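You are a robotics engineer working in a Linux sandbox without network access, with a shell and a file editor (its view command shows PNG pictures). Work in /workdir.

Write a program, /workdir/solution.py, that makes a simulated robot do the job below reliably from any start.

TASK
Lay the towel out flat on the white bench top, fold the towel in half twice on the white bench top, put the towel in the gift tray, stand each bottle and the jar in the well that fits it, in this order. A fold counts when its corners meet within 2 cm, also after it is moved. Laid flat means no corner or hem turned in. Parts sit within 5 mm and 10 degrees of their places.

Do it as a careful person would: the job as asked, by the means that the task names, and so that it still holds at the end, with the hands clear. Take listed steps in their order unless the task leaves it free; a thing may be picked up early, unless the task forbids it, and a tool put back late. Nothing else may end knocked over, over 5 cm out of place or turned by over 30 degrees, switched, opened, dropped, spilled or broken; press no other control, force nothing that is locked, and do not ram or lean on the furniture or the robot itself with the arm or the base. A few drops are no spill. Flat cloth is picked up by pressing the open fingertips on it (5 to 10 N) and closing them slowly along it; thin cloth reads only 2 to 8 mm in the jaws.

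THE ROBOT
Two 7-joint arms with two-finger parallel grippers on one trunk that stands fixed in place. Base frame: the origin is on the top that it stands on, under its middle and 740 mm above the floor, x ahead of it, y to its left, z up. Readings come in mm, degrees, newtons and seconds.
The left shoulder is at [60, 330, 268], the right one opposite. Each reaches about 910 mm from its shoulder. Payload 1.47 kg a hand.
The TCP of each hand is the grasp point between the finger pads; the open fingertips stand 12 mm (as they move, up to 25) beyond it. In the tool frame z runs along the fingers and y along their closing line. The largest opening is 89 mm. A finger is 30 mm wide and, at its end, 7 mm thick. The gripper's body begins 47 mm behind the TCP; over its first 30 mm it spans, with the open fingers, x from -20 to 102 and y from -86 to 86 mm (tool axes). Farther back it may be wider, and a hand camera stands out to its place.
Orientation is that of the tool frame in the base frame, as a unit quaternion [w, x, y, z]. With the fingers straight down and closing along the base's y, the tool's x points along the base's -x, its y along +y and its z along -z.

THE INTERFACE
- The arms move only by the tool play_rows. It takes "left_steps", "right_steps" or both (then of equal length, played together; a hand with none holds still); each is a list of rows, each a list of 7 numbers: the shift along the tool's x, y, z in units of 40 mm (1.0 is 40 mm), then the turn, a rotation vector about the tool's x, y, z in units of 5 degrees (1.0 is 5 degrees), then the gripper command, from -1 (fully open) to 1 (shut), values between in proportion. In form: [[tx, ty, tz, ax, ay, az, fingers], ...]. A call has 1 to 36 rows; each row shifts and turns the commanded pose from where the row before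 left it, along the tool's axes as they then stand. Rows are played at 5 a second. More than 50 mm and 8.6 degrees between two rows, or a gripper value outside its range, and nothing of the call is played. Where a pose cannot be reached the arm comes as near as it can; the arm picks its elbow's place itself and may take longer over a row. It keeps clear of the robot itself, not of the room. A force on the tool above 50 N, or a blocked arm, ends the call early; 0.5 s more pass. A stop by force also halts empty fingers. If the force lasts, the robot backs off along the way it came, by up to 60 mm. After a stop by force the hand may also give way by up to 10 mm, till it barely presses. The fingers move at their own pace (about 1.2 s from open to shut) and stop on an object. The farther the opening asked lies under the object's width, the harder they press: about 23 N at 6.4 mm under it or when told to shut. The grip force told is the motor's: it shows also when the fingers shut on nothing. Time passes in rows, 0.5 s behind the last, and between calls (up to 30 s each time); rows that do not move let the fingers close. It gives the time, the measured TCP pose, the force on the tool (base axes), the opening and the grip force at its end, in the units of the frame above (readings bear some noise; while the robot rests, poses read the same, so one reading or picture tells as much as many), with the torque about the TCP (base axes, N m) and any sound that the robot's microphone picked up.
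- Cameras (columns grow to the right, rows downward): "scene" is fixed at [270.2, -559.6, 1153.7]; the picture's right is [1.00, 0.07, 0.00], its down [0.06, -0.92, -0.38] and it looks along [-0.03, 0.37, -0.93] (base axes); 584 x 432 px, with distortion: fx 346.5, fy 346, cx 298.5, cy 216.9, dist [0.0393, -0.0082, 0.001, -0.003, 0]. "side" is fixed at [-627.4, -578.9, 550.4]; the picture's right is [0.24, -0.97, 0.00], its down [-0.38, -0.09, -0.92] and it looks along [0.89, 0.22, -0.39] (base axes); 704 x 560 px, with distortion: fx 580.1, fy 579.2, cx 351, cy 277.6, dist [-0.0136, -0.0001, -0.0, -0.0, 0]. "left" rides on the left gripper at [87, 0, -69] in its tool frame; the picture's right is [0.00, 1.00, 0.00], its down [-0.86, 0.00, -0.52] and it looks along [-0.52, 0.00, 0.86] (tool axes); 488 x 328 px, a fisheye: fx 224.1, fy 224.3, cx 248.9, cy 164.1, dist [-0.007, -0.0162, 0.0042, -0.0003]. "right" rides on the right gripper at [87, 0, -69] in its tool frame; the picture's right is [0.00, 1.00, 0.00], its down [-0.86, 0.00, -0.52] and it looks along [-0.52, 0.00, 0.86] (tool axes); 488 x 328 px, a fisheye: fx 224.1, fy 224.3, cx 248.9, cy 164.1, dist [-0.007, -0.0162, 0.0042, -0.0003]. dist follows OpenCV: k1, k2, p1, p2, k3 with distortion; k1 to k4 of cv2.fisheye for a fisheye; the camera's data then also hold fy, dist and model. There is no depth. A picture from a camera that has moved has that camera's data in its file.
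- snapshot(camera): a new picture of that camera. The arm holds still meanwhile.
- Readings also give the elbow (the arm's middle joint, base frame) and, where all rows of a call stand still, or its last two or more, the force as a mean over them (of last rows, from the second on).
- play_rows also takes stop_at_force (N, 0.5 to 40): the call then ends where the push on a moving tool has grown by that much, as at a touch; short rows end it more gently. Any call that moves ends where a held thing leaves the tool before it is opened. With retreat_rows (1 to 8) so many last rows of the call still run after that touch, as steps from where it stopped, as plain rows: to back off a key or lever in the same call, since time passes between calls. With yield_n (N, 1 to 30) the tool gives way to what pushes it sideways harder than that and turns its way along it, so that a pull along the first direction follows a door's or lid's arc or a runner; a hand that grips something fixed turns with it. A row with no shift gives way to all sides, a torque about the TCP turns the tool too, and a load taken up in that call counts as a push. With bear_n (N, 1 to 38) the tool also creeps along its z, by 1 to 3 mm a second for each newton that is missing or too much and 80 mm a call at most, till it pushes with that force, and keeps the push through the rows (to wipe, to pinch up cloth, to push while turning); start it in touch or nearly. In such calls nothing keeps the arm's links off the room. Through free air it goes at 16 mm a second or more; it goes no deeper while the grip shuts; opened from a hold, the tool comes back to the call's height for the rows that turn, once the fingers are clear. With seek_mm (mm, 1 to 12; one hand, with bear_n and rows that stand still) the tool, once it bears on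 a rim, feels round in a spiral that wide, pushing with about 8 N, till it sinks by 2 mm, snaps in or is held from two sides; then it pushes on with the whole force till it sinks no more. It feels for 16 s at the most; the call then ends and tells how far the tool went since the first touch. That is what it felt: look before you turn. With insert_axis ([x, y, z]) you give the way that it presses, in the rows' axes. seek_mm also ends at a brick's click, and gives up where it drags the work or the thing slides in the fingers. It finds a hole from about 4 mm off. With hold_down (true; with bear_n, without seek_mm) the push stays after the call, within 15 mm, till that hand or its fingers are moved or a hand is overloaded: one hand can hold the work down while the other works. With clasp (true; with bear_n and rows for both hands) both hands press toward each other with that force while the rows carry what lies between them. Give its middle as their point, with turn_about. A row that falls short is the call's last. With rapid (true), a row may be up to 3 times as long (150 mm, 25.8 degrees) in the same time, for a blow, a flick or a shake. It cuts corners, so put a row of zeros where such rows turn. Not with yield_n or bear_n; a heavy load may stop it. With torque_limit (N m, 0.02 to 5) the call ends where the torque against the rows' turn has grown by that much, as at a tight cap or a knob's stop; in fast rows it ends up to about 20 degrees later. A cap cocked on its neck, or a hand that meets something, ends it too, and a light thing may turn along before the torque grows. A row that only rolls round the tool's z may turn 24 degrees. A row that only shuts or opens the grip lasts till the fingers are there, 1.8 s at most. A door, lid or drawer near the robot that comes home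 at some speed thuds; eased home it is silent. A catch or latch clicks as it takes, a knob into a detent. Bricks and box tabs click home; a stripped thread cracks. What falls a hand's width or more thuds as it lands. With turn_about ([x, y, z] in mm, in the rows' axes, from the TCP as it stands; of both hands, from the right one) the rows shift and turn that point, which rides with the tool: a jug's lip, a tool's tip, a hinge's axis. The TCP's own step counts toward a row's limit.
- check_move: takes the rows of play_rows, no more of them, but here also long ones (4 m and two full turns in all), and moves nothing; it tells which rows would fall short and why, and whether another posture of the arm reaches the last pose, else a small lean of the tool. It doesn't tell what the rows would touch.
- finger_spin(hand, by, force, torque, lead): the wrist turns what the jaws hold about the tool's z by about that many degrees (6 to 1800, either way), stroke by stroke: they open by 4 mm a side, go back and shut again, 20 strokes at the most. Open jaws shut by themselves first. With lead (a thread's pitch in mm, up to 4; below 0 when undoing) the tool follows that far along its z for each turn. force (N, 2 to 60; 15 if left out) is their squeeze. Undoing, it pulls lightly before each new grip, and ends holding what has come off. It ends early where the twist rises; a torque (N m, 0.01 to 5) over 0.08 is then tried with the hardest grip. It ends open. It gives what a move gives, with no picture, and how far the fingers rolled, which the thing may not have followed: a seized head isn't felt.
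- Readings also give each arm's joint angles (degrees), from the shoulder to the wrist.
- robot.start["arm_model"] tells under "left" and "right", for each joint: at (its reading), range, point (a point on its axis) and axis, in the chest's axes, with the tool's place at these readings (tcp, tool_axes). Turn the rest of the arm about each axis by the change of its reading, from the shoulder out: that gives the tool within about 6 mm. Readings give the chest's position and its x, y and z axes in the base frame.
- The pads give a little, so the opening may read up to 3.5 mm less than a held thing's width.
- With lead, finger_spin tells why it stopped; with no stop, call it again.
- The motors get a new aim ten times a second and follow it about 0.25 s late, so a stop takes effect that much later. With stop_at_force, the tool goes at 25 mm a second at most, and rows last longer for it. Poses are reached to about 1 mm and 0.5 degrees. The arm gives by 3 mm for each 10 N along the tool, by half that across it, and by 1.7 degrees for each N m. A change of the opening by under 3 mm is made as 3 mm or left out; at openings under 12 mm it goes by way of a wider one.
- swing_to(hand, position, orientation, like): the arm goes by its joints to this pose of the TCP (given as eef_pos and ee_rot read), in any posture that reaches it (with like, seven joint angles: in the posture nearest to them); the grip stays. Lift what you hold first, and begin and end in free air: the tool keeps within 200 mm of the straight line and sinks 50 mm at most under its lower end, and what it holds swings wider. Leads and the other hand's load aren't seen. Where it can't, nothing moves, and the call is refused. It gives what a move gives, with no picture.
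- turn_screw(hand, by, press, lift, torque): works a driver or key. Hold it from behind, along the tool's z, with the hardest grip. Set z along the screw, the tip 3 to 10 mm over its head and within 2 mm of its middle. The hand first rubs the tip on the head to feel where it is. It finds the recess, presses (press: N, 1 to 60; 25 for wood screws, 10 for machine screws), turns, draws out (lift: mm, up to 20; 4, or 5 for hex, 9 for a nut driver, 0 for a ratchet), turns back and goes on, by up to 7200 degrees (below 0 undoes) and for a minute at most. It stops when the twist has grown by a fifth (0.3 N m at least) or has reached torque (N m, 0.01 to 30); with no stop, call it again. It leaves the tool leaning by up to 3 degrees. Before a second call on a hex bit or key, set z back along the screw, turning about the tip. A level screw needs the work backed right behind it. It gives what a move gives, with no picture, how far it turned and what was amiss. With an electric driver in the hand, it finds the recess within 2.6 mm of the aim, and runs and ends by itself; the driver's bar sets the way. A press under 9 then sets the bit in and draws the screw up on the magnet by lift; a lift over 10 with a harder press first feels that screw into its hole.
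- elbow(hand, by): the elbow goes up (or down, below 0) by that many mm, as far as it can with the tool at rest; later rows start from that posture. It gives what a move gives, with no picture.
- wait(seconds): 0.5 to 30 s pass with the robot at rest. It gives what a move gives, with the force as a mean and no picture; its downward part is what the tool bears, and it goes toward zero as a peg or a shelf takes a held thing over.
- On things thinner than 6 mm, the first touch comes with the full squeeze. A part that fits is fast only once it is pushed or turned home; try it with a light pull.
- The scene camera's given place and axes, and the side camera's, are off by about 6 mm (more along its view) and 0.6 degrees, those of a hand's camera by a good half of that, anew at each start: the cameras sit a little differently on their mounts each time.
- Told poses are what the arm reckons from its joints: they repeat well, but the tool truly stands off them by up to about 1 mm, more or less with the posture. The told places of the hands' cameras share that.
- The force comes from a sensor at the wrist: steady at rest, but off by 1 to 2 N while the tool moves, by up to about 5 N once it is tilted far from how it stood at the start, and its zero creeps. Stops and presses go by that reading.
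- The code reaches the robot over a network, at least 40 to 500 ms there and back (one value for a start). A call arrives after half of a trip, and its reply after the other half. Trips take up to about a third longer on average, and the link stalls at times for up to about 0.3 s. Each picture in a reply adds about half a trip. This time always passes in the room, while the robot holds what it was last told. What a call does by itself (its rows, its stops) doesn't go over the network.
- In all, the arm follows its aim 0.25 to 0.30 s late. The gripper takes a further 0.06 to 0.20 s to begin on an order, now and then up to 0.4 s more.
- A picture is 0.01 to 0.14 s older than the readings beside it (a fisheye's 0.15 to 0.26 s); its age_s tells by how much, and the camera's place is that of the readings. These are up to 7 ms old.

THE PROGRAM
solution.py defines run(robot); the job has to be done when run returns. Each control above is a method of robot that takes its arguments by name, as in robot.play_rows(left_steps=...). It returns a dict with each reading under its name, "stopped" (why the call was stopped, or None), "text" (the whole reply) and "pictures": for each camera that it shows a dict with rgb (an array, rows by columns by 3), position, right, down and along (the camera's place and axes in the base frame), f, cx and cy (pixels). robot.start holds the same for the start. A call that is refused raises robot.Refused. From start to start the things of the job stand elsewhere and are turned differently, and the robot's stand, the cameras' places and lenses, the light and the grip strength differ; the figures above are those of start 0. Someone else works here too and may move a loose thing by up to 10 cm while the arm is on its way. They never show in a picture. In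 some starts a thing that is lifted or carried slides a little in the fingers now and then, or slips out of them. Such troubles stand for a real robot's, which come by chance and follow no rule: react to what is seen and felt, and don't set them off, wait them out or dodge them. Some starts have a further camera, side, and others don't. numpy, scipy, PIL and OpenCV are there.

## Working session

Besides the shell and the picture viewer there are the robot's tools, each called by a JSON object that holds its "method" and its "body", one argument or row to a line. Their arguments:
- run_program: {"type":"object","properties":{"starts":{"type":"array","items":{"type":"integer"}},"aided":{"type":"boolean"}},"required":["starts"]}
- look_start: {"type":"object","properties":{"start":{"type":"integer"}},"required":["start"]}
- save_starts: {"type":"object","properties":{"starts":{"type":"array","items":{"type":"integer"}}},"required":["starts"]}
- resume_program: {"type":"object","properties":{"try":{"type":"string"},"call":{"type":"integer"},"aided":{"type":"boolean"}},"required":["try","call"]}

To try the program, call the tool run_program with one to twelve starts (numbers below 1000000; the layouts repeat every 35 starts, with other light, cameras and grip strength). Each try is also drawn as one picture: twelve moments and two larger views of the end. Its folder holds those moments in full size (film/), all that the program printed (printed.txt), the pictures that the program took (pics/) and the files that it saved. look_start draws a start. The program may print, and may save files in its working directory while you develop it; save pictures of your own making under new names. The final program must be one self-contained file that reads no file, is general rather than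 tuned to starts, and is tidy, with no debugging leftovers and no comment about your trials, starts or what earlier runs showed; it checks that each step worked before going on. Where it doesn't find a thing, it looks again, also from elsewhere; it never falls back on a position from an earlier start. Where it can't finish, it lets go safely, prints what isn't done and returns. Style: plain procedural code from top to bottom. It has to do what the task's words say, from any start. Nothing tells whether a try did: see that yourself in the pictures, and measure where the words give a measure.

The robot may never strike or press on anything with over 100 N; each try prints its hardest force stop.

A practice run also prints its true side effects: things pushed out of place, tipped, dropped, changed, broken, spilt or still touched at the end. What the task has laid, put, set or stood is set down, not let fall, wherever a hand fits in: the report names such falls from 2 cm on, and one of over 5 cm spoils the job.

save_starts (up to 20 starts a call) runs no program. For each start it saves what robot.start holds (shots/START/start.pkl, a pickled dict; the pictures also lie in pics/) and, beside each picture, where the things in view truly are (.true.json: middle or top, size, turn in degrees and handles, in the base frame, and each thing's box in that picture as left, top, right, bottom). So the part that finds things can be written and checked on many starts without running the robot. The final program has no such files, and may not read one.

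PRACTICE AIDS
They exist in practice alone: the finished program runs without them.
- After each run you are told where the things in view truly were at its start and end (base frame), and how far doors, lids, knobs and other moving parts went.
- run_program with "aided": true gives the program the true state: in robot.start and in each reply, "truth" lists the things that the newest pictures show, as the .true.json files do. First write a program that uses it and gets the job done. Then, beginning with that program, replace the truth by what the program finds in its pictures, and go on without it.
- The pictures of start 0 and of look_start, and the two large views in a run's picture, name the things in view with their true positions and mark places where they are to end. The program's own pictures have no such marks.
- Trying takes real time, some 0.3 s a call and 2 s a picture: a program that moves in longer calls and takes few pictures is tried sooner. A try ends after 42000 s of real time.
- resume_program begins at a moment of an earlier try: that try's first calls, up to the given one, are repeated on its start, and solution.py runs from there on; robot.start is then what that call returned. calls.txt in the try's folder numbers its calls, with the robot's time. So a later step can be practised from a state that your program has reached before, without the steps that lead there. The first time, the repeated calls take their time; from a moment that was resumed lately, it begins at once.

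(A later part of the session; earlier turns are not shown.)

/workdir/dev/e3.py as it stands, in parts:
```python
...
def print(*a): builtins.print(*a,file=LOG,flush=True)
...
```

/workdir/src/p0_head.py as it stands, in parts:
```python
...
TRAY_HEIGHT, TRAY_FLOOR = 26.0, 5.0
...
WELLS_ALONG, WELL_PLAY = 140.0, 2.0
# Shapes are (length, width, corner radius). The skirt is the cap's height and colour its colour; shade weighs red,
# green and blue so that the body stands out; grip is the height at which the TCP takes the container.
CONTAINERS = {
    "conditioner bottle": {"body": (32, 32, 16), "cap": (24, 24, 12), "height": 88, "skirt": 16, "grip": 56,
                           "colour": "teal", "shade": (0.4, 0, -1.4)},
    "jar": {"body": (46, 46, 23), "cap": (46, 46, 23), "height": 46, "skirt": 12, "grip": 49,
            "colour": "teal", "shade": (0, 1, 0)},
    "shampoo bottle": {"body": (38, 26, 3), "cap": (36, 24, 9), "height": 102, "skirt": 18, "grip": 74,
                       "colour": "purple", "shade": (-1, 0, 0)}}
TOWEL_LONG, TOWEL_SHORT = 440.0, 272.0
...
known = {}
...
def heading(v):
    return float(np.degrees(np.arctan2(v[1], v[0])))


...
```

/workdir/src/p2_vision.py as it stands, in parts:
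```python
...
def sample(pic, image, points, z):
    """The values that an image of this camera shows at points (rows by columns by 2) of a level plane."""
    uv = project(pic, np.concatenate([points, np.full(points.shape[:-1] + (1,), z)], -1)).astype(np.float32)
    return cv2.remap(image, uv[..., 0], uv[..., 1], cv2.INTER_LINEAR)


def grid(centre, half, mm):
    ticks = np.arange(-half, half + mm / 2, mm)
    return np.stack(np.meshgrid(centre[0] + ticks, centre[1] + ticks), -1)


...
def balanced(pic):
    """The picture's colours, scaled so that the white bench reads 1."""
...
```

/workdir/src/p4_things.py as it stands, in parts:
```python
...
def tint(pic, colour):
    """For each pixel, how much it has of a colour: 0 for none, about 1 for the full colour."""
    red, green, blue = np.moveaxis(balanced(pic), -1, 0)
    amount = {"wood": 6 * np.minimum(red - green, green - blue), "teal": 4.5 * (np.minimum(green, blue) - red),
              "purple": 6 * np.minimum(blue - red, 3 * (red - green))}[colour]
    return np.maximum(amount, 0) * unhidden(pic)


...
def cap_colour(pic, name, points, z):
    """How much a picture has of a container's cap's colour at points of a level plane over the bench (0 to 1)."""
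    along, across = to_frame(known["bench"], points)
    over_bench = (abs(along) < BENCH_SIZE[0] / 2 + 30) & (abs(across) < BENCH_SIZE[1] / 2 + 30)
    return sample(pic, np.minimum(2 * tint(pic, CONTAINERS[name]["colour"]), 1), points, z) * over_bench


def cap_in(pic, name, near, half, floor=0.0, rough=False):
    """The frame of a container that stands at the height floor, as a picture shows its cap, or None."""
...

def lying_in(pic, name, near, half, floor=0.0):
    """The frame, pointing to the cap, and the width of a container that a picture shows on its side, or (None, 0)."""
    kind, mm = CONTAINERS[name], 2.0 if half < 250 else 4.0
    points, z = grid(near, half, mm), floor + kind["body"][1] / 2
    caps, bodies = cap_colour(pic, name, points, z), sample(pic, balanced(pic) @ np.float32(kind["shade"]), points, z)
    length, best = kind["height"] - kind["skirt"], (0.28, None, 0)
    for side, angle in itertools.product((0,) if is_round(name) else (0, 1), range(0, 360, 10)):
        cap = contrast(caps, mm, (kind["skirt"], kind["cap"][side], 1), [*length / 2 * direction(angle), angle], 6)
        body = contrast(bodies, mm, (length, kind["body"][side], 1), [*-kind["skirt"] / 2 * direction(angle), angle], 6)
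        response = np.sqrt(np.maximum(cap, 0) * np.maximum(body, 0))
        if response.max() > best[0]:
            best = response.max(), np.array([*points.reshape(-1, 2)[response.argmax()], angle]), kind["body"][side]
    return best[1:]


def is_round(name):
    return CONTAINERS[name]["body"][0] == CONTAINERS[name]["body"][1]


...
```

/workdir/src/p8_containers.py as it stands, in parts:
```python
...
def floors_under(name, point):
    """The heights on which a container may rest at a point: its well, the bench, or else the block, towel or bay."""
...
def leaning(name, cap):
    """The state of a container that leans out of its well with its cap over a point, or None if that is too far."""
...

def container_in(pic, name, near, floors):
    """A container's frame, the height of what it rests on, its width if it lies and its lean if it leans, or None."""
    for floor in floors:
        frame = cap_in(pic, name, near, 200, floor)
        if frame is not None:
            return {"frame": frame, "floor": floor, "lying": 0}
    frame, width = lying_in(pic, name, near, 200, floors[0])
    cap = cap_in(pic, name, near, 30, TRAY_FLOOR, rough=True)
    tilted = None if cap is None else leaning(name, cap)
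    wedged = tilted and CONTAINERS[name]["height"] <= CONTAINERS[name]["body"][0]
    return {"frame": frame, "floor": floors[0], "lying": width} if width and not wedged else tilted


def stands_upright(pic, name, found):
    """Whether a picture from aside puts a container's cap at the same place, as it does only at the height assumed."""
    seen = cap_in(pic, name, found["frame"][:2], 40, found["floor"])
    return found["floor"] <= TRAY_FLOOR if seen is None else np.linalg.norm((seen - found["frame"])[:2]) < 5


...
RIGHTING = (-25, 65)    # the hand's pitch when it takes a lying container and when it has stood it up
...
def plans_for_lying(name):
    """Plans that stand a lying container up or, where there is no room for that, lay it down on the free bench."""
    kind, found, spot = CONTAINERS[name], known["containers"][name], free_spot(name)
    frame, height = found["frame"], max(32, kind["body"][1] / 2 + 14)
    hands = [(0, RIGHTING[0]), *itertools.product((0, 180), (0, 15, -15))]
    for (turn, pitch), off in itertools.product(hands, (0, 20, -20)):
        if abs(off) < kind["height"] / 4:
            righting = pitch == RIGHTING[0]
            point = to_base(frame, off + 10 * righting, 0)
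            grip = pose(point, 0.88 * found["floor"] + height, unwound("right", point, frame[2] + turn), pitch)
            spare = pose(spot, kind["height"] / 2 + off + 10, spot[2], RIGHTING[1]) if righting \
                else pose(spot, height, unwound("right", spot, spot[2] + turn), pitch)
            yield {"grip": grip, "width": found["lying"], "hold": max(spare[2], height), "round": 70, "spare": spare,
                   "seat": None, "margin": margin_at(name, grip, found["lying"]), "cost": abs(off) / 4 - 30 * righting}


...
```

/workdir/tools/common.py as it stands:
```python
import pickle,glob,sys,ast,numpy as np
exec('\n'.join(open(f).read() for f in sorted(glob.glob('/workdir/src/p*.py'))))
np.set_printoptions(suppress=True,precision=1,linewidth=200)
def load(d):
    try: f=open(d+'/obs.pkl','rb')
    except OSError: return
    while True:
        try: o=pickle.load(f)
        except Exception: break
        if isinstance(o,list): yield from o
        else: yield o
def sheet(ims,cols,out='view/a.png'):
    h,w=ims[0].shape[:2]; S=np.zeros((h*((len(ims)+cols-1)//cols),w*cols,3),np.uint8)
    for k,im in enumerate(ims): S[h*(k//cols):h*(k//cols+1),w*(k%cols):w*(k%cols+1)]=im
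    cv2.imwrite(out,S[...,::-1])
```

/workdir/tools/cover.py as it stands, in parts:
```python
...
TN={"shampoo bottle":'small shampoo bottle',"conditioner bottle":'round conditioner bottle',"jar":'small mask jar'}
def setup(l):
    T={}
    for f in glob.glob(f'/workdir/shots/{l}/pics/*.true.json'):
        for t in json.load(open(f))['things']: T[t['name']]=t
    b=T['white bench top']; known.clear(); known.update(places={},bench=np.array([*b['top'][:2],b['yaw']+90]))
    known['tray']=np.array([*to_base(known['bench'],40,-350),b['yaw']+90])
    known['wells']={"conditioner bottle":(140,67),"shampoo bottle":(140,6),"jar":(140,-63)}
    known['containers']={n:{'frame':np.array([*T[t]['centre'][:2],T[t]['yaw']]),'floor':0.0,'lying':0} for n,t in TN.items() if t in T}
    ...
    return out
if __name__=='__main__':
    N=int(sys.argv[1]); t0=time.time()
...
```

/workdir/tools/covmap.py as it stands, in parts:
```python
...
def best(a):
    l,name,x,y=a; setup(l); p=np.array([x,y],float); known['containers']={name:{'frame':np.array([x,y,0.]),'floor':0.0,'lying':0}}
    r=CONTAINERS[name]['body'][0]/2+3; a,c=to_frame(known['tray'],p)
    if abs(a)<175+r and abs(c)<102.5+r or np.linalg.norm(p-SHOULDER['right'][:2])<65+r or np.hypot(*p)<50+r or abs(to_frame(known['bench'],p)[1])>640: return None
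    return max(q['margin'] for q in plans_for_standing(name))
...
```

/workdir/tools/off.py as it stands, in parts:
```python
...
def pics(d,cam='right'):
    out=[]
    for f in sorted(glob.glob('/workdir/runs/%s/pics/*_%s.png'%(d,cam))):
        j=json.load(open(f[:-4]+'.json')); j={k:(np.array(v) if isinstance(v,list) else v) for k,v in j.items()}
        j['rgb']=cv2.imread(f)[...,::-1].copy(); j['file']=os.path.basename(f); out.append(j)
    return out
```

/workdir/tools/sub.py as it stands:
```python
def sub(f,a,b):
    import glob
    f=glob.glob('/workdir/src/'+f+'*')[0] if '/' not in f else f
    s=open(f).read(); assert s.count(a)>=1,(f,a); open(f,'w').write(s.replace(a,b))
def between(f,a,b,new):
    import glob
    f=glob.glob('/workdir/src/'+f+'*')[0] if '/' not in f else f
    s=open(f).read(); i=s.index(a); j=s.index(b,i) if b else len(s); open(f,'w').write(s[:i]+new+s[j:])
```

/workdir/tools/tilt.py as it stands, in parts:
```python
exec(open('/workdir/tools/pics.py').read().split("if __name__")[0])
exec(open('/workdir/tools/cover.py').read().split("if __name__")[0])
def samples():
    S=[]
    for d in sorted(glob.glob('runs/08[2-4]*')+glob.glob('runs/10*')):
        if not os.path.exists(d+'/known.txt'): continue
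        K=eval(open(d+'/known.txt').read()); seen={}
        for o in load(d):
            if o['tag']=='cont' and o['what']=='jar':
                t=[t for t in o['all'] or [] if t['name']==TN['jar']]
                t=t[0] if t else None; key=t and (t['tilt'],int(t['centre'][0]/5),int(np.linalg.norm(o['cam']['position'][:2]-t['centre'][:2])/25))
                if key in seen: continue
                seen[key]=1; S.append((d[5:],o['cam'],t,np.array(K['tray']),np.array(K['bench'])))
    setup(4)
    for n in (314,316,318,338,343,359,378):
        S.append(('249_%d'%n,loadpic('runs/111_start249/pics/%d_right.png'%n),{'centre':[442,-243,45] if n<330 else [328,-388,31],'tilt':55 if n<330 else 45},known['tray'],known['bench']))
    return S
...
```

View /workdir/view/a.png

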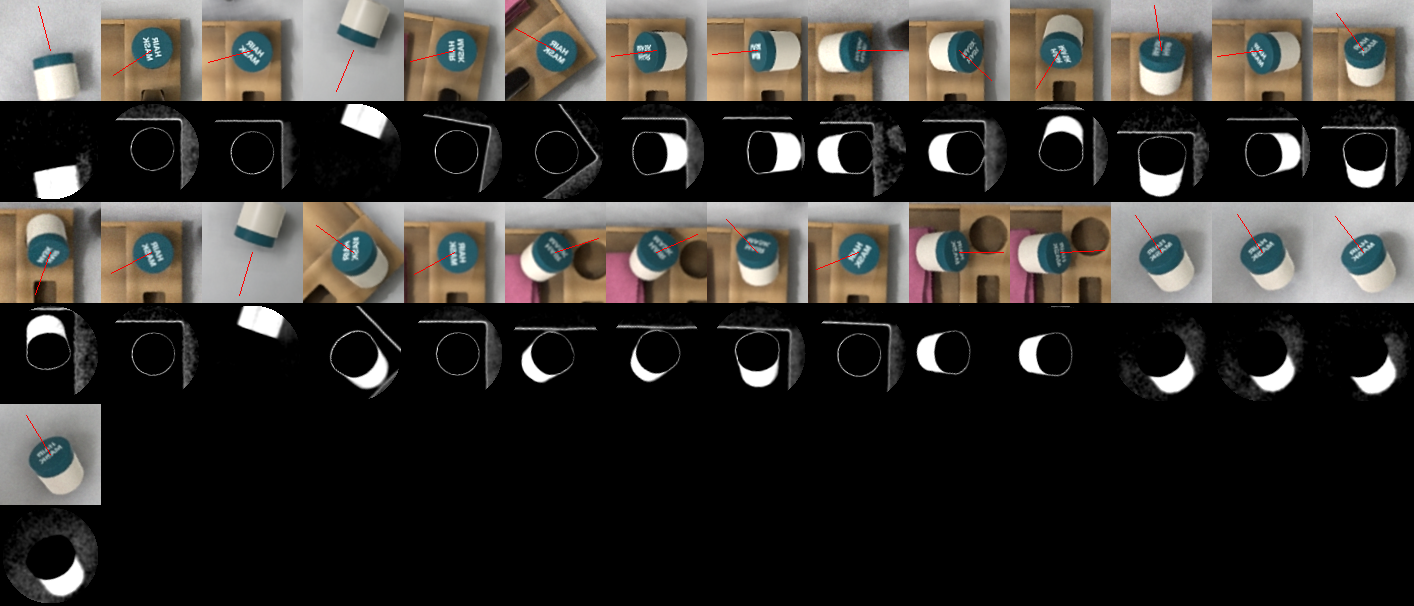

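```bash
cd /workdir && cat > /tmp/e.py <<'P'
exec(open('/workdir/tools/sub.py').read())
sub('p4','''              "purple": 6 * np.minimum(blue - red, 3 * (red - green))}[colour]''','''              "purple": 6 * np.minimum(blue - red, 3 * (red - green)),
              "cream": 12 * np.minimum(red - blue, green - 0.85 * red)}[colour]''')
sub('p4','def is_round(name):','''def tilted_jar_in(pic, cap):
    """The frame, pointing to the cap, of a jar under the camera whose body shows beside its cap's top, or None."""
    points, z = grid(cap, 45, 1), TRAY_FLOOR + CONTAINERS["jar"]["height"]
    body = median_filter(sample(pic, tint(pic, "cream"), points, z), 7) > 0.6
    if body.sum() < 250 or cap_colour(pic, "jar", grid(cap, 14, 2), z).mean() < 0.6:
        return None
    return np.array([*(0.6 * cap[:2] + 0.4 * points[body].mean(0)), heading(cap[:2] - points[body].mean(0))])


def is_round(name):''')
between('p8','def container_in','def stands_upright','''def container_in(pic, name, near, floors):
    """A container's state, or None: its frame, the height it rests on, its width and tilt if it lies, or its lean."""
    cap = cap_in(pic, name, near, 30, TRAY_FLOOR, rough=True)
    frame = tilted_jar_in(pic, cap) if name == "jar" and cap is not None else None
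    if frame is not None:
        return leaning(name, cap) or {"frame": frame, "floor": floors[0], "lying": 46, "tilt": 50}
    for floor in floors:
        frame = cap_in(pic, name, near, 200, floor)
        if frame is not None:
            return {"frame": frame, "floor": floor, "lying": 0}
    frame, width = lying_in(pic, name, near, 200, floors[0])
    if width:
        return {"frame": frame, "floor": floors[0], "lying": width, "tilt": 90}
    return None if cap is None else leaning(name, cap)


''')
sub('p8','righting = pitch == RIGHTING[0]','righting = turn == 0 and pitch + found["tilt"] <= RIGHTING[1]')
sub('p8','spot[2], RIGHTING[1]) if righting','spot[2], pitch + found["tilt"]) if righting')
P
python3 /tmp/e.py; cat > /tmp/k.py <<'P'
exec(open('/workdir/tools/tilt.py').read().split("\nif __name__")[0])
S=pickle.load(open('/tmp/tilt.pkl','rb')); setup(4); n=0; A=[]
for d,pic,t,tray,bench in S:
    known.update(tray=tray,bench=bench); p=pic['position'][:2]
    if not t or np.linalg.norm(p-t['centre'][:2])>45: continue
    r=container_in(pic,'jar',p,floors_under('jar',p)); n+=1
    if t['tilt']<=5: A.append(int((median_filter(sample(pic,tint(pic,'cream'),grid(t['centre'],45,1),51),7)>0.45).sum()))
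    if t['tilt']>5 or not r or r['lying'] or 'lean' in r: print(d,t['tilt'],r and (np.int32(r['frame'][:2]-t['centre'][:2]),int(r['frame'][2]),{k:round(v) for k,v in r.items() if k!='frame'}))
print(n,sorted(A)[-15:])
P
python3 /tmp/k.py; grep -n "INJECT cond" -A14 runs/109_start163/log.txt | cut -c1-230
```

```text
082_start60 90 (array([ 0, -1], dtype=int32), 260, {'floor': 0, 'lying': 46, 'tilt': 90})
082_start65 0 (array([ 0, -1], dtype=int32), -77, {'floor': 26, 'lying': 0, 'lean': 8})
083_start48 0 (array([0, 0], dtype=int32), -121, {'floor': 26, 'lying': 0, 'lean': 8})
100_start44 90 (array([ 2, -1], dtype=int32), 330, {'floor': 0, 'lying': 46, 'tilt': 90})
100_start44 90 (array([1, 0], dtype=int32), 110, {'floor': 0, 'lying': 46, 'tilt': 90})
101_start37 0 None
101_start69 0 None
102_start13 56 (array([18,  0], dtype=int32), -6, {'floor': 26, 'lying': 0, 'lean': 53})
102_start27 56 (array([-9,  0], dtype=int32), 177, {'floor': 26, 'lying': 0, 'lean': 25})
102_start27 56 (array([-14,   0], dtype=int32), 170, {'floor': 26, 'lying': 0, 'lean': 44})
102_start4 46 (array([11, -1], dtype=int32), -28, {'floor': 26, 'lying': 0, 'lean': 43})
102_start4 90 (array([0, 0], dtype=int32), 240, {'floor': 0, 'lying': 46, 'tilt': 90})
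104_start27 45 (array([12, -1], dtype=int32), -10, {'floor': 26, 'lying': 0, 'lean': 52})
104_start27 90 (array([0, 0], dtype=int32), 220, {'floor': 0, 'lying': 46, 'tilt': 90})
104_start36 43 (array([-3, 11], dtype=int32), 117, {'floor': 26, 'lying': 0, 'lean': 48})
104_start4 48 (array([  0, -14], dtype=int32), -88, {'floor': 26, 'lying': 0, 'lean': 53})
105_start13 49 (array([-12,   1], dtype=int32), 171, {'floor': 26, 'lying': 0, 'lean': 49})
105_start18 45 (array([  0, -11], dtype=int32), -107, {'floor': 26, 'lying': 0, 'lean': 53})
105_start4 48 (array([ 1, 11], dtype=int32), 75, {'floor': 26, 'lying': 0, 'lean': 37})
105_start4 0 (array([0, 0], dtype=int32), -136, {'floor': 26, 'lying': 0, 'lean': 12})
105_start44 90 (array([2, 1], dtype=int32), 330, {'floor': 0, 'lying': 46, 'tilt': 90})
105_start44 90 (array([0, 0], dtype=int32), 110, {'floor': 0, 'lying': 46, 'tilt': 90})
105_start44 39 (array([-6, -8], dtype=int32), -127, {'floor': 26, 'lying': 0, 'lean': 43})
107_start159 0 (array([0, 0], dtype=int32), -96, {'floor': 26, 'lying': 0, 'lean': 3})
109_start163 39 (array([-1,  0], dtype=int32), -37, {'floor': 26, 'lying': 46, 'tilt': 50})
109_start163 31 (array([0, 1], dtype=int32), -49, {'floor': 26, 'lying': 46, 'tilt': 50})
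109_start163 41 (array([-1, -9], dtype=int32), -34, {'floor': 26, 'lying': 0, 'lean': 35})
109_start163 0 (array([0, 0], dtype=int32), 29, {'floor': 26, 'lying': 0, 'lean': 36})
249_314 55 (array([-1,  1], dtype=int32), -3, {'floor': 26, 'lying': 46, 'tilt': 50})
249_316 55 (array([2, 0], dtype=int32), -3, {'floor': 26, 'lying': 46, 'tilt': 50})
249_318 55 (array([1, 0], dtype=int32), 0, {'floor': 26, 'lying': 46, 'tilt': 50})
249_338 45 (array([ 0, -2], dtype=int32), -121, {'floor': 0, 'lying': 46, 'tilt': 50})
249_343 45 (array([ 0, -2], dtype=int32), -122, {'floor': 0, 'lying': 46, 'tilt': 50})
249_359 45 (array([ 0, -2], dtype=int32), -119, {'floor': 0, 'lying': 46, 'tilt': 50})
249_378 45 (array([0, 0], dtype=int32), -121, {'floor': 0, 'lying': 46, 'tilt': 50})
197 [0, 0, 0, 0, 0, 0, 0, 0, 1, 2, 18, 25, 163, 295, 358]
11:[c34 335s] INJECT conditioner bottle ([419.0, -521.0, 21.0], -90.0, 90) [[63, 63, 27], [74, 61, 19], [71, 63, 13], [71, 67, 8]] 11
12-[c34 335s] seat conditioner bottle False r [412, -548, 201, -90] gap 25.2/0N F[0, 0, 0]
13-[c35 336s]   towel [[63, 63, 27], [74, 61, 19], [71, 63, 13], [71, 67, 8]] 11
14-[c37 339s] look conditioner bottle None ([419.0, -521.0, 21.0], -90.0, 90)
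15-[c43 346s] look conditioner bottle ([345.9, -519.6, 0.0], 26.0, 32, 0.0) ([419.0, -521.0, 21.0], -90.0, 90)
16-[c45 348s] look conditioner bottle ([345.9, -519.6, 0.0], 26.0, 32, 0.0) ([419.0, -521.0, 21.0], -90.0, 90)
17-[c53 365s] take conditioner bottle None r [355, -520, 175, 0] gap 48.5/0N F[0, 0, 0]
18-[c54 366s]   towel [[63, 63, 27], [74, 61, 19], [71, 63, 13], [71, 67, 8]] 11
19-[c56 368s] look conditioner bottle ([345.9, -519.6, 0.0], 26.0, 32, 0.0) ([419.0, -521.0, 21.0], -90.0, 90)
20-[c58 370s] look conditioner bottle ([345.9, -519.6, 0.0], 26.0, 32, 0.0) ([419.0, -521.0, 21.0], -90.0, 90)
21-[c66 385s] take conditioner bottle None r [355, -520, 175, 0] gap 47.5/0N F[1, 0, 0]
22-[c67 386s]   towel [[63, 63, 27], [74, 61, 19], [71, 63, 13], [71, 68, 8]] 11
23-[c69 388s] look conditioner bottle ([345.9, -519.6, 0.0], 26.0, 32, 0.0) ([419.0, -521.0, 21.0], -90.0, 90)
24-[c71 390s] look conditioner bottle ([345.9, -519.6, 0.0], 26.0, 32, 0.0) ([419.0, -521.0, 21.0], -90.0, 90)
25-[c79 406s] take conditioner bottle None r [356, -520, 175, 0] gap 48.5/0N F[1, 0, 0]
```

```bash
cd /workdir && cat > /tmp/e.py <<'P'
exec(open('/workdir/tools/sub.py').read())
between('p8','def container_in','def stands_upright','''def container_in(pic, name, near, floors):
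    """A container's state, or None: its frame, the height it rests on, its width and tilt if it lies, or its lean."""
    for floor in floors:
        frame = cap_in(pic, name, near, 200, floor)
        if frame is not None:
            return {"frame": frame, "floor": floor, "lying": 0}
    cap = cap_in(pic, name, near, 30, TRAY_FLOOR, rough=True)
    frame = tilted_jar_in(pic, cap) if name == "jar" and cap is not None else None
    if frame is not None:
        return leaning(name, cap) or {"frame": frame, "floor": floors[0], "lying": 46, "tilt": 50}
    frame, width = lying_in(pic, name, near, 200, floors[0])
    if width:
        return {"frame": frame, "floor": floors[0], "lying": width, "tilt": 90}
    return None if cap is None else leaning(name, cap)


''')
P
python3 /tmp/e.py; cat > tools/lyingc.py <<'P'
exec(open('/workdir/tools/pics.py').read().split("if __name__")[0])
exec(open('/workdir/tools/cover.py').read().split("if __name__")[0])
def samples(name):
    S=[]
    for d in sorted(glob.glob('runs/08[1-4]*')+glob.glob('runs/1*')):
        if not os.path.exists(d+'/known.txt'): continue
        K=eval(open(d+'/known.txt').read()); seen={}
        for o in load(d):
            if o['tag']=='cont' and o['what']==name:
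                t=[t for t in o['all'] or [] if t['name']==TN[name]]
                if not t or t[0]['tilt']<60: continue
                t=t[0]; off=np.linalg.norm(o['cam']['position'][:2]-t['centre'][:2]); key=(t['tilt'],int(t['centre'][0]/5),int(off/40))
                if key in seen or off>150: continue
                seen[key]=1; S.append((d[5:],o['cam'],t,np.array(K['tray']),np.array(K['bench'])))
    return S
if __name__=='__main__':
    name=[n for n in CONTAINERS if n.startswith(sys.argv[1])][0]; f='/tmp/ly_%s.pkl'%name[0]
    if not os.path.exists(f): pickle.dump(samples(name),open(f,'wb'))
    S=pickle.load(open(f,'rb')); setup(4); ims=[]
    for d,pic,t,tray,bench in S:
        known.update(tray=tray,bench=bench); p=pic['position'][:2]; fl=floors_under(name,np.array(t['centre']))[0]
        fr,w=lying_in(pic,name,p,200,fl); print(d,t['centre'][2],'off %d'%np.linalg.norm(p-t['centre'][:2]),None if fr is None else (np.int32(fr[:2]-t['centre'][:2]).tolist(),int(fr[2]),w))
        g=grid(t['centre'],90,1); im=np.clip(sample(pic,balanced(pic),g,t['centre'][2])*230,0,255).astype(np.uint8)
        b=body_tint(pic,name) if 'body_tint' in globals() else balanced(pic)@np.float32(CONTAINERS[name]['shade'])+0.8
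        ims.append(np.vstack([im,np.repeat(np.clip(sample(pic,b,g,t['centre'][2])*255,0,255).astype(np.uint8)[...,None],3,2)]))
    sheet(ims,8)
P
python3 tools/lyingc.py c
```

```text
081_start69 16.0 off 2 ([0, -1], 50, 32)
081_start70 16.0 off 0 ([0, 0], 60, 32)
082_start60 16.0 off 3 ([-1, 1], 320, 32)
082_start60 16.0 off 6 ([0, 1], 320, 32)
102_start0 16.0 off 6 ([0, 0], 90, 32)
102_start13 16.0 off 2 ([0, 0], 0, 32)
102_start13 16.0 off 2 ([0, 0], 300, 32)
102_start18 21.0 off 4 ([5, 1], 180, 32)
102_start36 16.0 off 50 ([0, 0], 320, 32)
102_start4 16.0 off 2 ([0, 1], 100, 32)
103_start37 16.0 off 1 ([0, -1], 70, 32)
104_start18 42.0 off 5 ([13, -1], 250, 32)
104_start27 42.0 off 3 ([1, 1], 290, 32)
104_start36 21.0 off 46 None
104_start36 21.0 off 24 None
104_start4 16.0 off 15 ([0, 0], 80, 32)
104_start44 42.0 off 49 None
104_start44 42.0 off 3 None
105_start18 42.0 off 7 ([-1, 1], 270, 32)
105_start44 21.0 off 61 None
105_start44 21.0 off 36 None
108_start163 16.0 off 5 ([0, -2], 70, 32)
109_start163 21.0 off 68 ([-72, 2], 0, 32)
109_start163 21.0 off 74 ([-72, 2], 0, 32)
109_start163 21.0 off 120 ([-67, -7], 0, 32)
109_start163 21.0 off 119 ([-67, -6], 0, 32)
```

View /workdir/view/a.png

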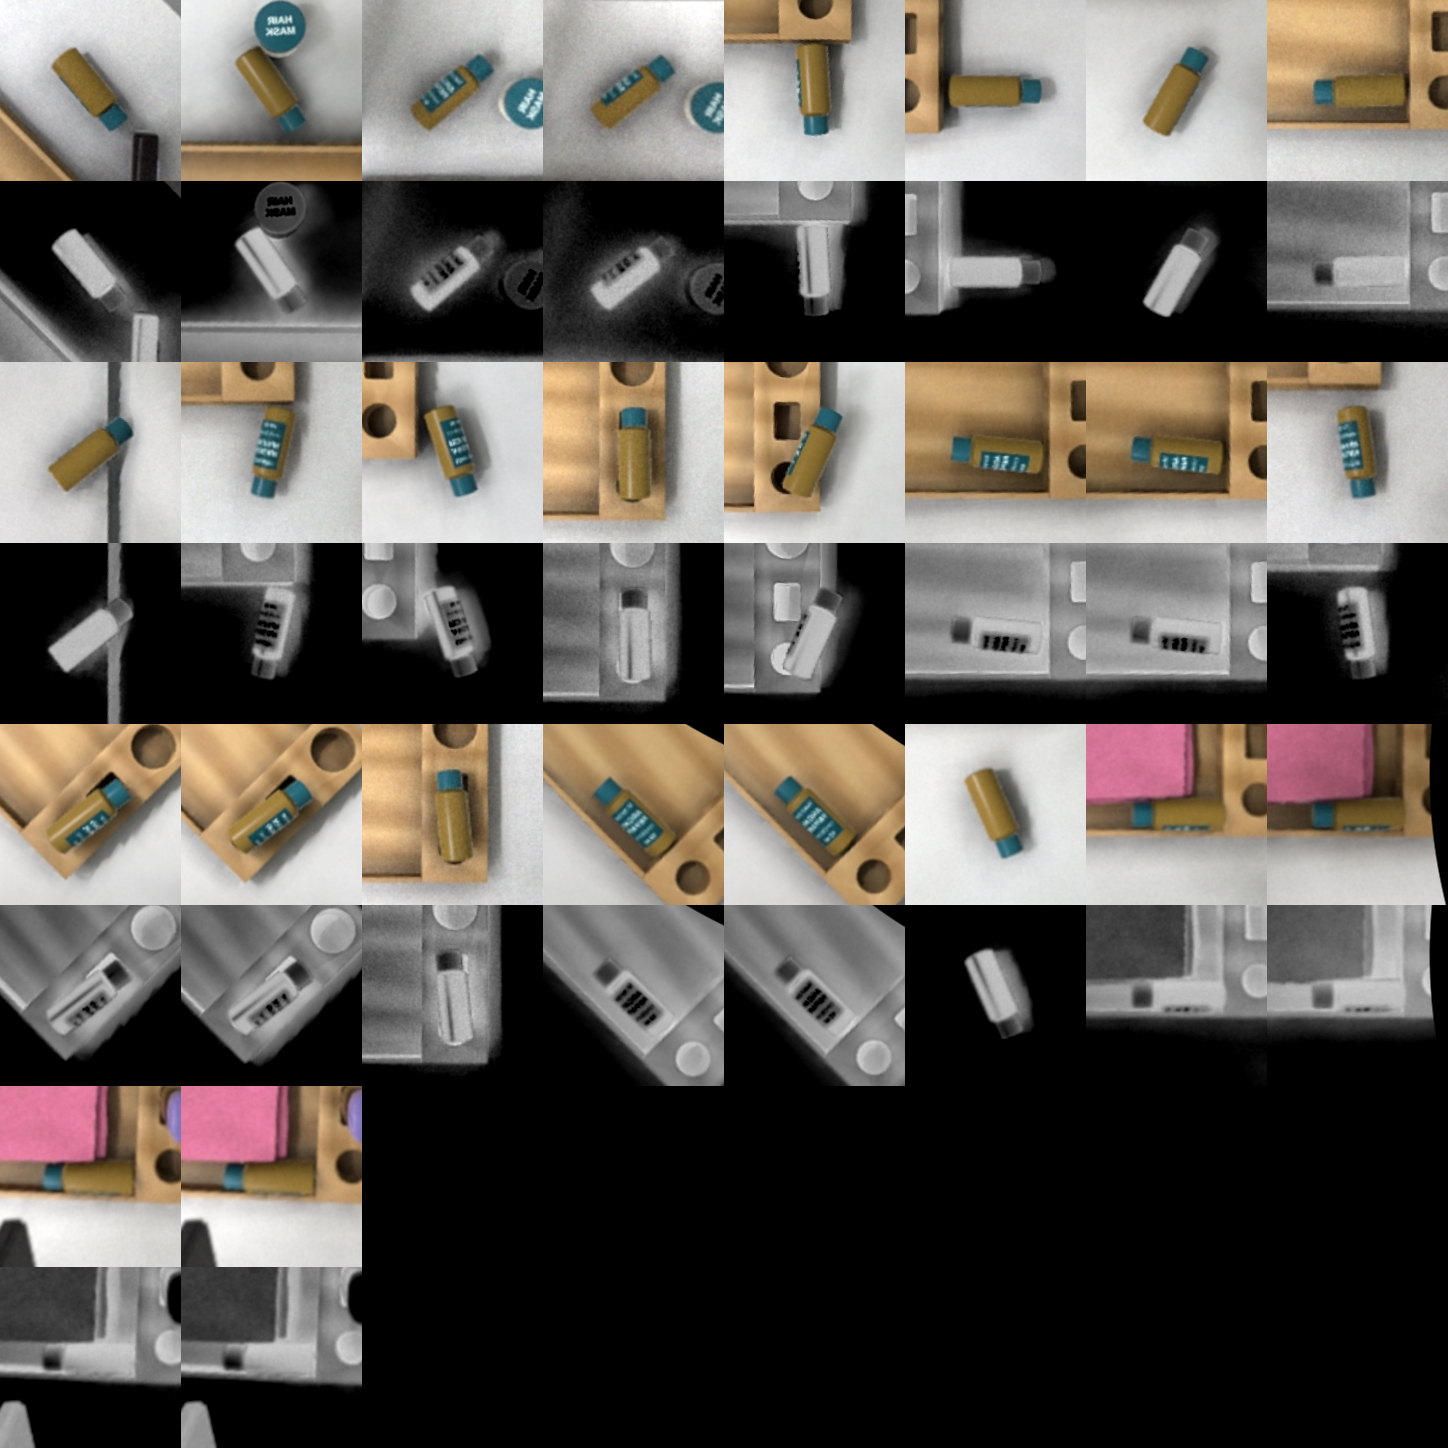

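```bash
cd /workdir && python3 tools/lyingc.py s > /tmp/s0.txt; python3 tools/lyingc.py j > /tmp/j0.txt; cat > /tmp/e.py <<'P'
exec(open('/workdir/tools/sub.py').read())
sub('p4','''              "purple": 6 * np.minimum(blue - red, 3 * (red - green)),
              "cream": 12 * np.minimum(red - blue, green - 0.85 * red)}[colour]''','''              "purple": 6 * np.minimum(blue - red, 3 * (red - green)), "black": 1 - red,
              "olive": 4 * (2 * green - red - blue) / (green + 0.1),
              "cream": 12 * np.minimum(red - blue, green - 0.85 * red)}[colour]''')
sub('p4','''    caps, bodies = cap_colour(pic, name, points, z), sample(pic, balanced(pic) @ np.float32(kind["shade"]), points, z)
''','''    caps, bodies = cap_colour(pic, name, points, z), sample(pic, np.minimum(tint(pic, kind["shade"]), 1), points, z)
''')
sub('p0','(0.4, 0, -1.4)','"olive"'); sub('p0','"shade": (0, 1, 0)','"shade": "cream"'); sub('p0','"shade": (-1, 0, 0)','"shade": "black"')
sub('p0','''The skirt is the cap's height and colour its colour; shade weighs red,
# green and blue so that the body stands out; grip is''','''The skirt is the cap's height and colour its colour; shade is the body's
# colour; grip is''')
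sub('/workdir/tools/lyingc.py',"b=body_tint(pic,name) if 'body_tint' in globals() else balanced(pic)@np.float32(CONTAINERS[name]['shade'])+0.8","b=tint(pic,CONTAINERS[name]['shade'])")
P
python3 /tmp/e.py; python3 tools/lyingc.py s > /tmp/s1.txt; python3 tools/lyingc.py j > /tmp/j1.txt; paste /tmp/s0.txt <(cut -d' ' -f5- /tmp/s1.txt); paste /tmp/j0.txt <(cut -d' ' -f5- /tmp/j1.txt); python3 tools/lyingc.py c; python3 -c "
import cv2; a=cv2.imread('view/a.png'); cv2.imwrite('view/a.png',cv2.resize(a[:1086],None,fx=0.7,fy=0.7))"
```

```text
081_start69 19.0 off 7 ([-1, 0], 90, 26)	([-1, 0], 90, 26)
083_start60 53.0 off 1 ([-1, 0], 90, 26)	([-1, 0], 90, 26)
083_start60 19.0 off 8 ([-1, -1], 150, 26)	([-1, -1], 150, 26)
084_start39 13.0 off 0 ([-1, 1], 340, 38)	([-1, 1], 340, 38)
084_start39 13.0 off 0 ([0, 2], 240, 38)	([0, 2], 240, 38)
084_start39 13.0 off 1 ([0, 0], 60, 38)	([0, 0], 60, 38)
084_start60 70.0 off 11 ([-1, 6], 90, 26)	([-1, 6], 90, 26)
084_start60 19.0 off 5 ([3, -1], 250, 26)	([3, -1], 250, 26)
101_start42 13.0 off 6 ([0, 0], 40, 38)	([0, 0], 40, 38)
102_start0 13.0 off 3 ([-6, -1], 90, 38)	([-6, -1], 90, 38)
102_start0 13.0 off 3 ([-1, 0], 100, 38)	([-1, 0], 100, 38)
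102_start0 13.0 off 4 ([-1, 0], 70, 38)	([-1, 0], 70, 38)
102_start0 19.0 off 13 ([0, -1], 270, 26)	([0, -1], 270, 26)
102_start13 13.0 off 7 ([0, 0], 310, 38)	([0, 0], 310, 38)
103_start37 19.0 off 12 ([0, -2], 270, 26)	([0, -2], 270, 26)
104_start4 18.0 off 1 ([1, 2], 190, 38)	([1, 2], 190, 38)
105_start13 13.0 off 3 ([0, 0], 300, 38)	([0, 0], 300, 38)
105_start13 13.0 off 5 ([0, 0], 150, 38)	([0, 0], 150, 38)
105_start18 31.0 off 2 ([2, 0], 180, 38)	([2, 0], 180, 38)
105_start18 13.0 off 4 ([0, 0], 30, 38)	([0, 0], 30, 38)
105_start18 13.0 off 3 ([1, 0], 60, 38)	([1, 0], 60, 38)
105_start4 19.0 off 3 ([0, 1], 330, 26)	([0, 1], 330, 26)
105_start44 13.0 off 73 ([-50, 29], 330, 38)	([-50, 29], 330, 38)
105_start44 13.0 off 3 ([5, 5], 320, 38)	([5, 5], 320, 38)
105_start44 13.0 off 21 None	None
105_start44 13.0 off 2 ([0, 0], 130, 38)	([0, 0], 130, 38)
106_start113 13.0 off 5 ([-1, 0], 340, 38)	([-1, 0], 340, 38)
106_start113 13.0 off 4 ([0, -1], 50, 38)	([0, -1], 50, 38)
107_start169 13.0 off 4 ([0, 0], 50, 38)	([0, 0], 50, 38)
107_start169 13.0 off 1 ([-1, -1], 60, 38)	([-1, -1], 60, 38)
107_start169 13.0 off 0 ([-1, 0], 60, 38)	([-1, 0], 60, 38)
109_start163 36.0 off 4 ([1, 0], 180, 38)	([1, 0], 180, 38)
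082_start60 23.0 off 4 ([0, -1], 260, 46)	([0, 0], 260, 46)
100_start44 23.0 off 8 ([2, -1], 330, 46)	([2, -1], 330, 46)
100_start44 23.0 off 2 ([1, 0], 110, 46)	([1, 0], 110, 46)
102_start4 23.0 off 3 ([0, 0], 240, 46)	([0, 0], 240, 46)
104_start27 23.0 off 1 ([0, 0], 220, 46)	([0, 0], 220, 46)
105_start44 23.0 off 6 ([2, 1], 330, 46)	([2, 1], 330, 46)
105_start44 23.0 off 4 ([0, 0], 110, 46)	([0, 0], 110, 46)
081_start69 16.0 off 2 ([1, 0], 50, 32)
081_start70 16.0 off 0 ([0, 0], 60, 32)
082_start60 16.0 off 3 ([-1, 1], 320, 32)
082_start60 16.0 off 6 ([0, 1], 320, 32)
102_start0 16.0 off 6 ([0, 0], 90, 32)
102_start13 16.0 off 2 ([0, 0], 0, 32)
102_start13 16.0 off 2 ([0, 0], 300, 32)
102_start18 21.0 off 4 ([3, 0], 180, 32)
102_start36 16.0 off 50 ([0, 0], 320, 32)
102_start4 16.0 off 2 ([0, 1], 100, 32)
103_start37 16.0 off 1 ([0, -1], 70, 32)
104_start18 42.0 off 5 ([1, 2], 270, 32)
104_start27 42.0 off 3 ([-2, 0], 300, 32)
104_start36 21.0 off 46 ([1, 1], 190, 32)
104_start36 21.0 off 24 ([2, 0], 190, 32)
104_start4 16.0 off 15 ([0, 0], 80, 32)
104_start44 42.0 off 49 ([-2, 1], 320, 32)
104_start44 42.0 off 3 ([-1, 1], 320, 32)
105_start18 42.0 off 7 ([-1, 1], 270, 32)
105_start44 21.0 off 61 ([-1, 2], 220, 32)
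105_start44 21.0 off 36 ([0, 3], 220, 32)
108_start163 16.0 off 5 ([0, 0], 70, 32)
109_start163 21.0 off 68 ([0, 2], 180, 32)
109_start163 21.0 off 74 ([0, 2], 180, 32)
109_start163 21.0 off 120 ([4, -5], 180, 32)
109_start163 21.0 off 119 ([2, -6], 180, 32)
```

View /workdir/view/a.png

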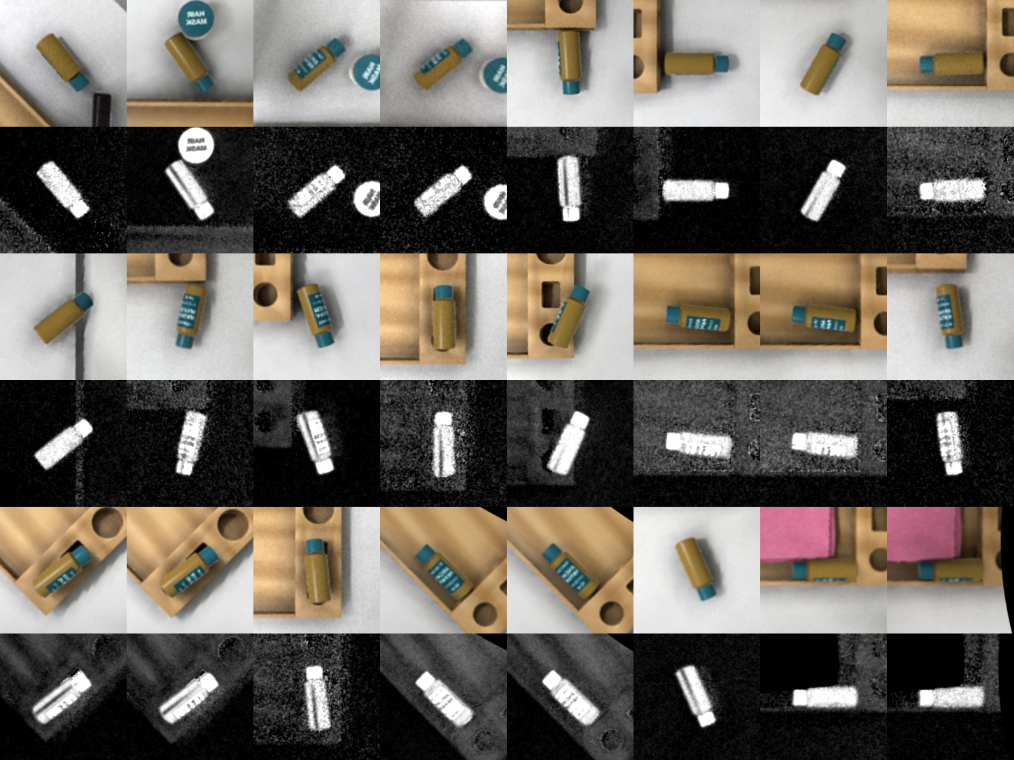

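```bash
cd /workdir && cat > tools/lyfp.py <<'P'
exec(open('/workdir/tools/lyingc.py').read().split("\nif __name__")[0])
src=open('src/p4_things.py').read(); src=src[src.index('def lying_in'):src.index('def tilted_jar_in')]
exec(src.replace('return best[1:]','return best').replace('(0.28, None, 0)','(0.1, None, 0)').replace('(0.4, None, 0)','(0.1, None, 0)'))
setup(4); J=pickle.load(open('/tmp/tilt.pkl','rb'))
for name in CONTAINERS:
    T=[];F=[]
    for d,pic,t,tray,bench in pickle.load(open('/tmp/ly_%s.pkl'%name[0],'rb')):
        known.update(tray=tray,bench=bench); T.append(round(float(lying_in(pic,name,pic['position'][:2],200,floors_under(name,np.array(t['centre']))[0])[0]),2))
    O=J[::3] if name!='jar' else pickle.load(open('/tmp/ly_c.pkl','rb'))+[j for j in J[::5] if j[2] and j[2]['tilt']<5]
    for d,pic,t,tray,bench in O:
        known.update(tray=tray,bench=bench); r=lying_in(pic,name,pic['position'][:2],40,floors_under(name,pic['position'][:2])[0]); F.append(round(float(r[0]),2))
    print(name,'true',sorted(T),'false',sorted(F)[-12:])
P
python3 tools/lyfp.py
```

```text
conditioner bottle true [0.49, 0.49, 0.49, 0.49, 0.5, 0.52, 0.52, 0.54, 0.54, 0.54, 0.56, 0.56, 0.56, 0.57, 0.6, 0.6, 0.6, 0.61, 0.62, 0.62, 0.62, 0.63, 0.64, 0.64, 0.64, 0.65] false [0.27, 0.28, 0.28, 0.28, 0.28, 0.28, 0.29, 0.29, 0.29, 0.3, 0.3, 0.33]
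jar true [0.69, 0.72, 0.73, 0.73, 0.74, 0.76, 0.76] false [0.18, 0.18, 0.18, 0.19, 0.19, 0.19, 0.2, 0.2, 0.21, 0.21, 0.22, 0.23]
shampoo bottle true [0.27, 0.28, 0.3, 0.3, 0.31, 0.32, 0.33, 0.33, 0.33, 0.34, 0.34, 0.35, 0.36, 0.36, 0.37, 0.38, 0.41, 0.41, 0.42, 0.43, 0.44, 0.44, 0.44, 0.45, 0.45, 0.46, 0.46, 0.47, 0.47, 0.48, 0.52, 0.58] false [0.1, 0.1, 0.1, 0.1, 0.1, 0.1, 0.1, 0.1, 0.1, 0.1, 0.1, 0.1]
```

```bash
cd /workdir && for f in '1.6 - 2 * red' '1.3 - 3 * red + 1.6 * np.minimum(blue, 1.3 * green)' '1.2 + 2.5 * blue - 3.7 * red'; do python3 - "$f" <<'P'
import re,sys
s=open('/workdir/src/p4_things.py').read(); s=re.sub(r'"black": .*,\n','"black": %s,\n'%sys.argv[1],s); open('/workdir/src/p4_things.py','w').write(s)
P
python3 tools/lyfp.py | tail -1; done; python3 tools/lyingc.py s | awk '{printf "%s | ", $0}'; python3 -c "
import cv2; a=cv2.imread('view/a.png'); cv2.imwrite('view/a.png',cv2.resize(a,None,fx=0.65,fy=0.65))"
```

```text
shampoo bottle true [0.31, 0.32, 0.32, 0.32, 0.33, 0.35, 0.35, 0.38, 0.39, 0.4, 0.41, 0.42, 0.42, 0.45, 0.45, 0.45, 0.46, 0.46, 0.48, 0.49, 0.5, 0.51, 0.51, 0.52, 0.53, 0.54, 0.54, 0.54, 0.54, 0.59, 0.59, 0.71] false [0.1, 0.1, 0.1, 0.1, 0.1, 0.1, 0.1, 0.1, 0.1, 0.1, 0.1, 0.1]
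shampoo bottle true [0.29, 0.33, 0.35, 0.35, 0.35, 0.38, 0.38, 0.39, 0.4, 0.41, 0.41, 0.42, 0.43, 0.43, 0.45, 0.45, 0.45, 0.45, 0.46, 0.48, 0.48, 0.48, 0.48, 0.49, 0.5, 0.5, 0.5, 0.54, 0.55, 0.62, 0.63, 0.65] false [0.1, 0.1, 0.1, 0.1, 0.1, 0.1, 0.1, 0.1, 0.1, 0.1, 0.1, 0.1]
shampoo bottle true [0.3, 0.32, 0.33, 0.33, 0.34, 0.36, 0.39, 0.4, 0.4, 0.4, 0.41, 0.41, 0.42, 0.42, 0.42, 0.43, 0.43, 0.43, 0.44, 0.44, 0.44, 0.44, 0.44, 0.45, 0.45, 0.46, 0.49, 0.5, 0.53, 0.56, 0.62, 0.63] false [0.1, 0.1, 0.1, 0.1, 0.1, 0.1, 0.1, 0.1, 0.1, 0.1, 0.1, 0.1]
081_start69 19.0 off 7 ([-1, 0], 90, 26) | 083_start60 53.0 off 1 ([0, 1], 90, 26) | 083_start60 19.0 off 8 ([-1, -1], 150, 26) | 084_start39 13.0 off 0 ([-1, 1], 340, 38) | 084_start39 13.0 off 0 ([0, 2], 240, 38) | 084_start39 13.0 off 1 ([0, 0], 60, 38) | 084_start60 70.0 off 11 ([0, 4], 90, 26) | 084_start60 19.0 off 5 ([1, -1], 250, 26) | 101_start42 13.0 off 6 ([0, 0], 40, 38) | 102_start0 13.0 off 3 ([-6, -1], 90, 38) | 102_start0 13.0 off 3 ([0, 0], 100, 38) | 102_start0 13.0 off 4 ([-1, -2], 70, 38) | 102_start0 19.0 off 13 ([0, -1], 270, 26) | 102_start13 13.0 off 7 ([0, 0], 310, 38) | 103_start37 19.0 off 12 ([0, 0], 270, 26) | 104_start4 18.0 off 1 ([1, 2], 190, 38) | 105_start13 13.0 off 3 ([0, 0], 300, 38) | 105_start13 13.0 off 5 ([0, 0], 150, 38) | 105_start18 31.0 off 2 ([2, 0], 180, 38) | 105_start18 13.0 off 4 ([0, 0], 30, 38) | 105_start18 13.0 off 3 ([1, 0], 60, 38) | 105_start4 19.0 off 3 ([0, 1], 330, 26) | 105_start44 13.0 off 73 ([5, 3], 320, 38) | 105_start44 13.0 off 3 ([3, 5], 320, 38) | 105_start44 13.0 off 21 ([0, 2], 320, 38) | 105_start44 13.0 off 2 ([0, 0], 130, 38) | 106_start113 13.0 off 5 ([-1, 0], 340, 38) | 106_start113 13.0 off 4 ([0, 0], 50, 38) | 107_start169 13.0 off 4 ([0, 0], 50, 38) | 107_start169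 13.0 off 1 ([-1, -1], 60, 38) | 107_start169 13.0 off 0 ([0, 0], 60, 38) | 109_start163 36.0 off 4 ([1, 0], 180, 38) | 
```

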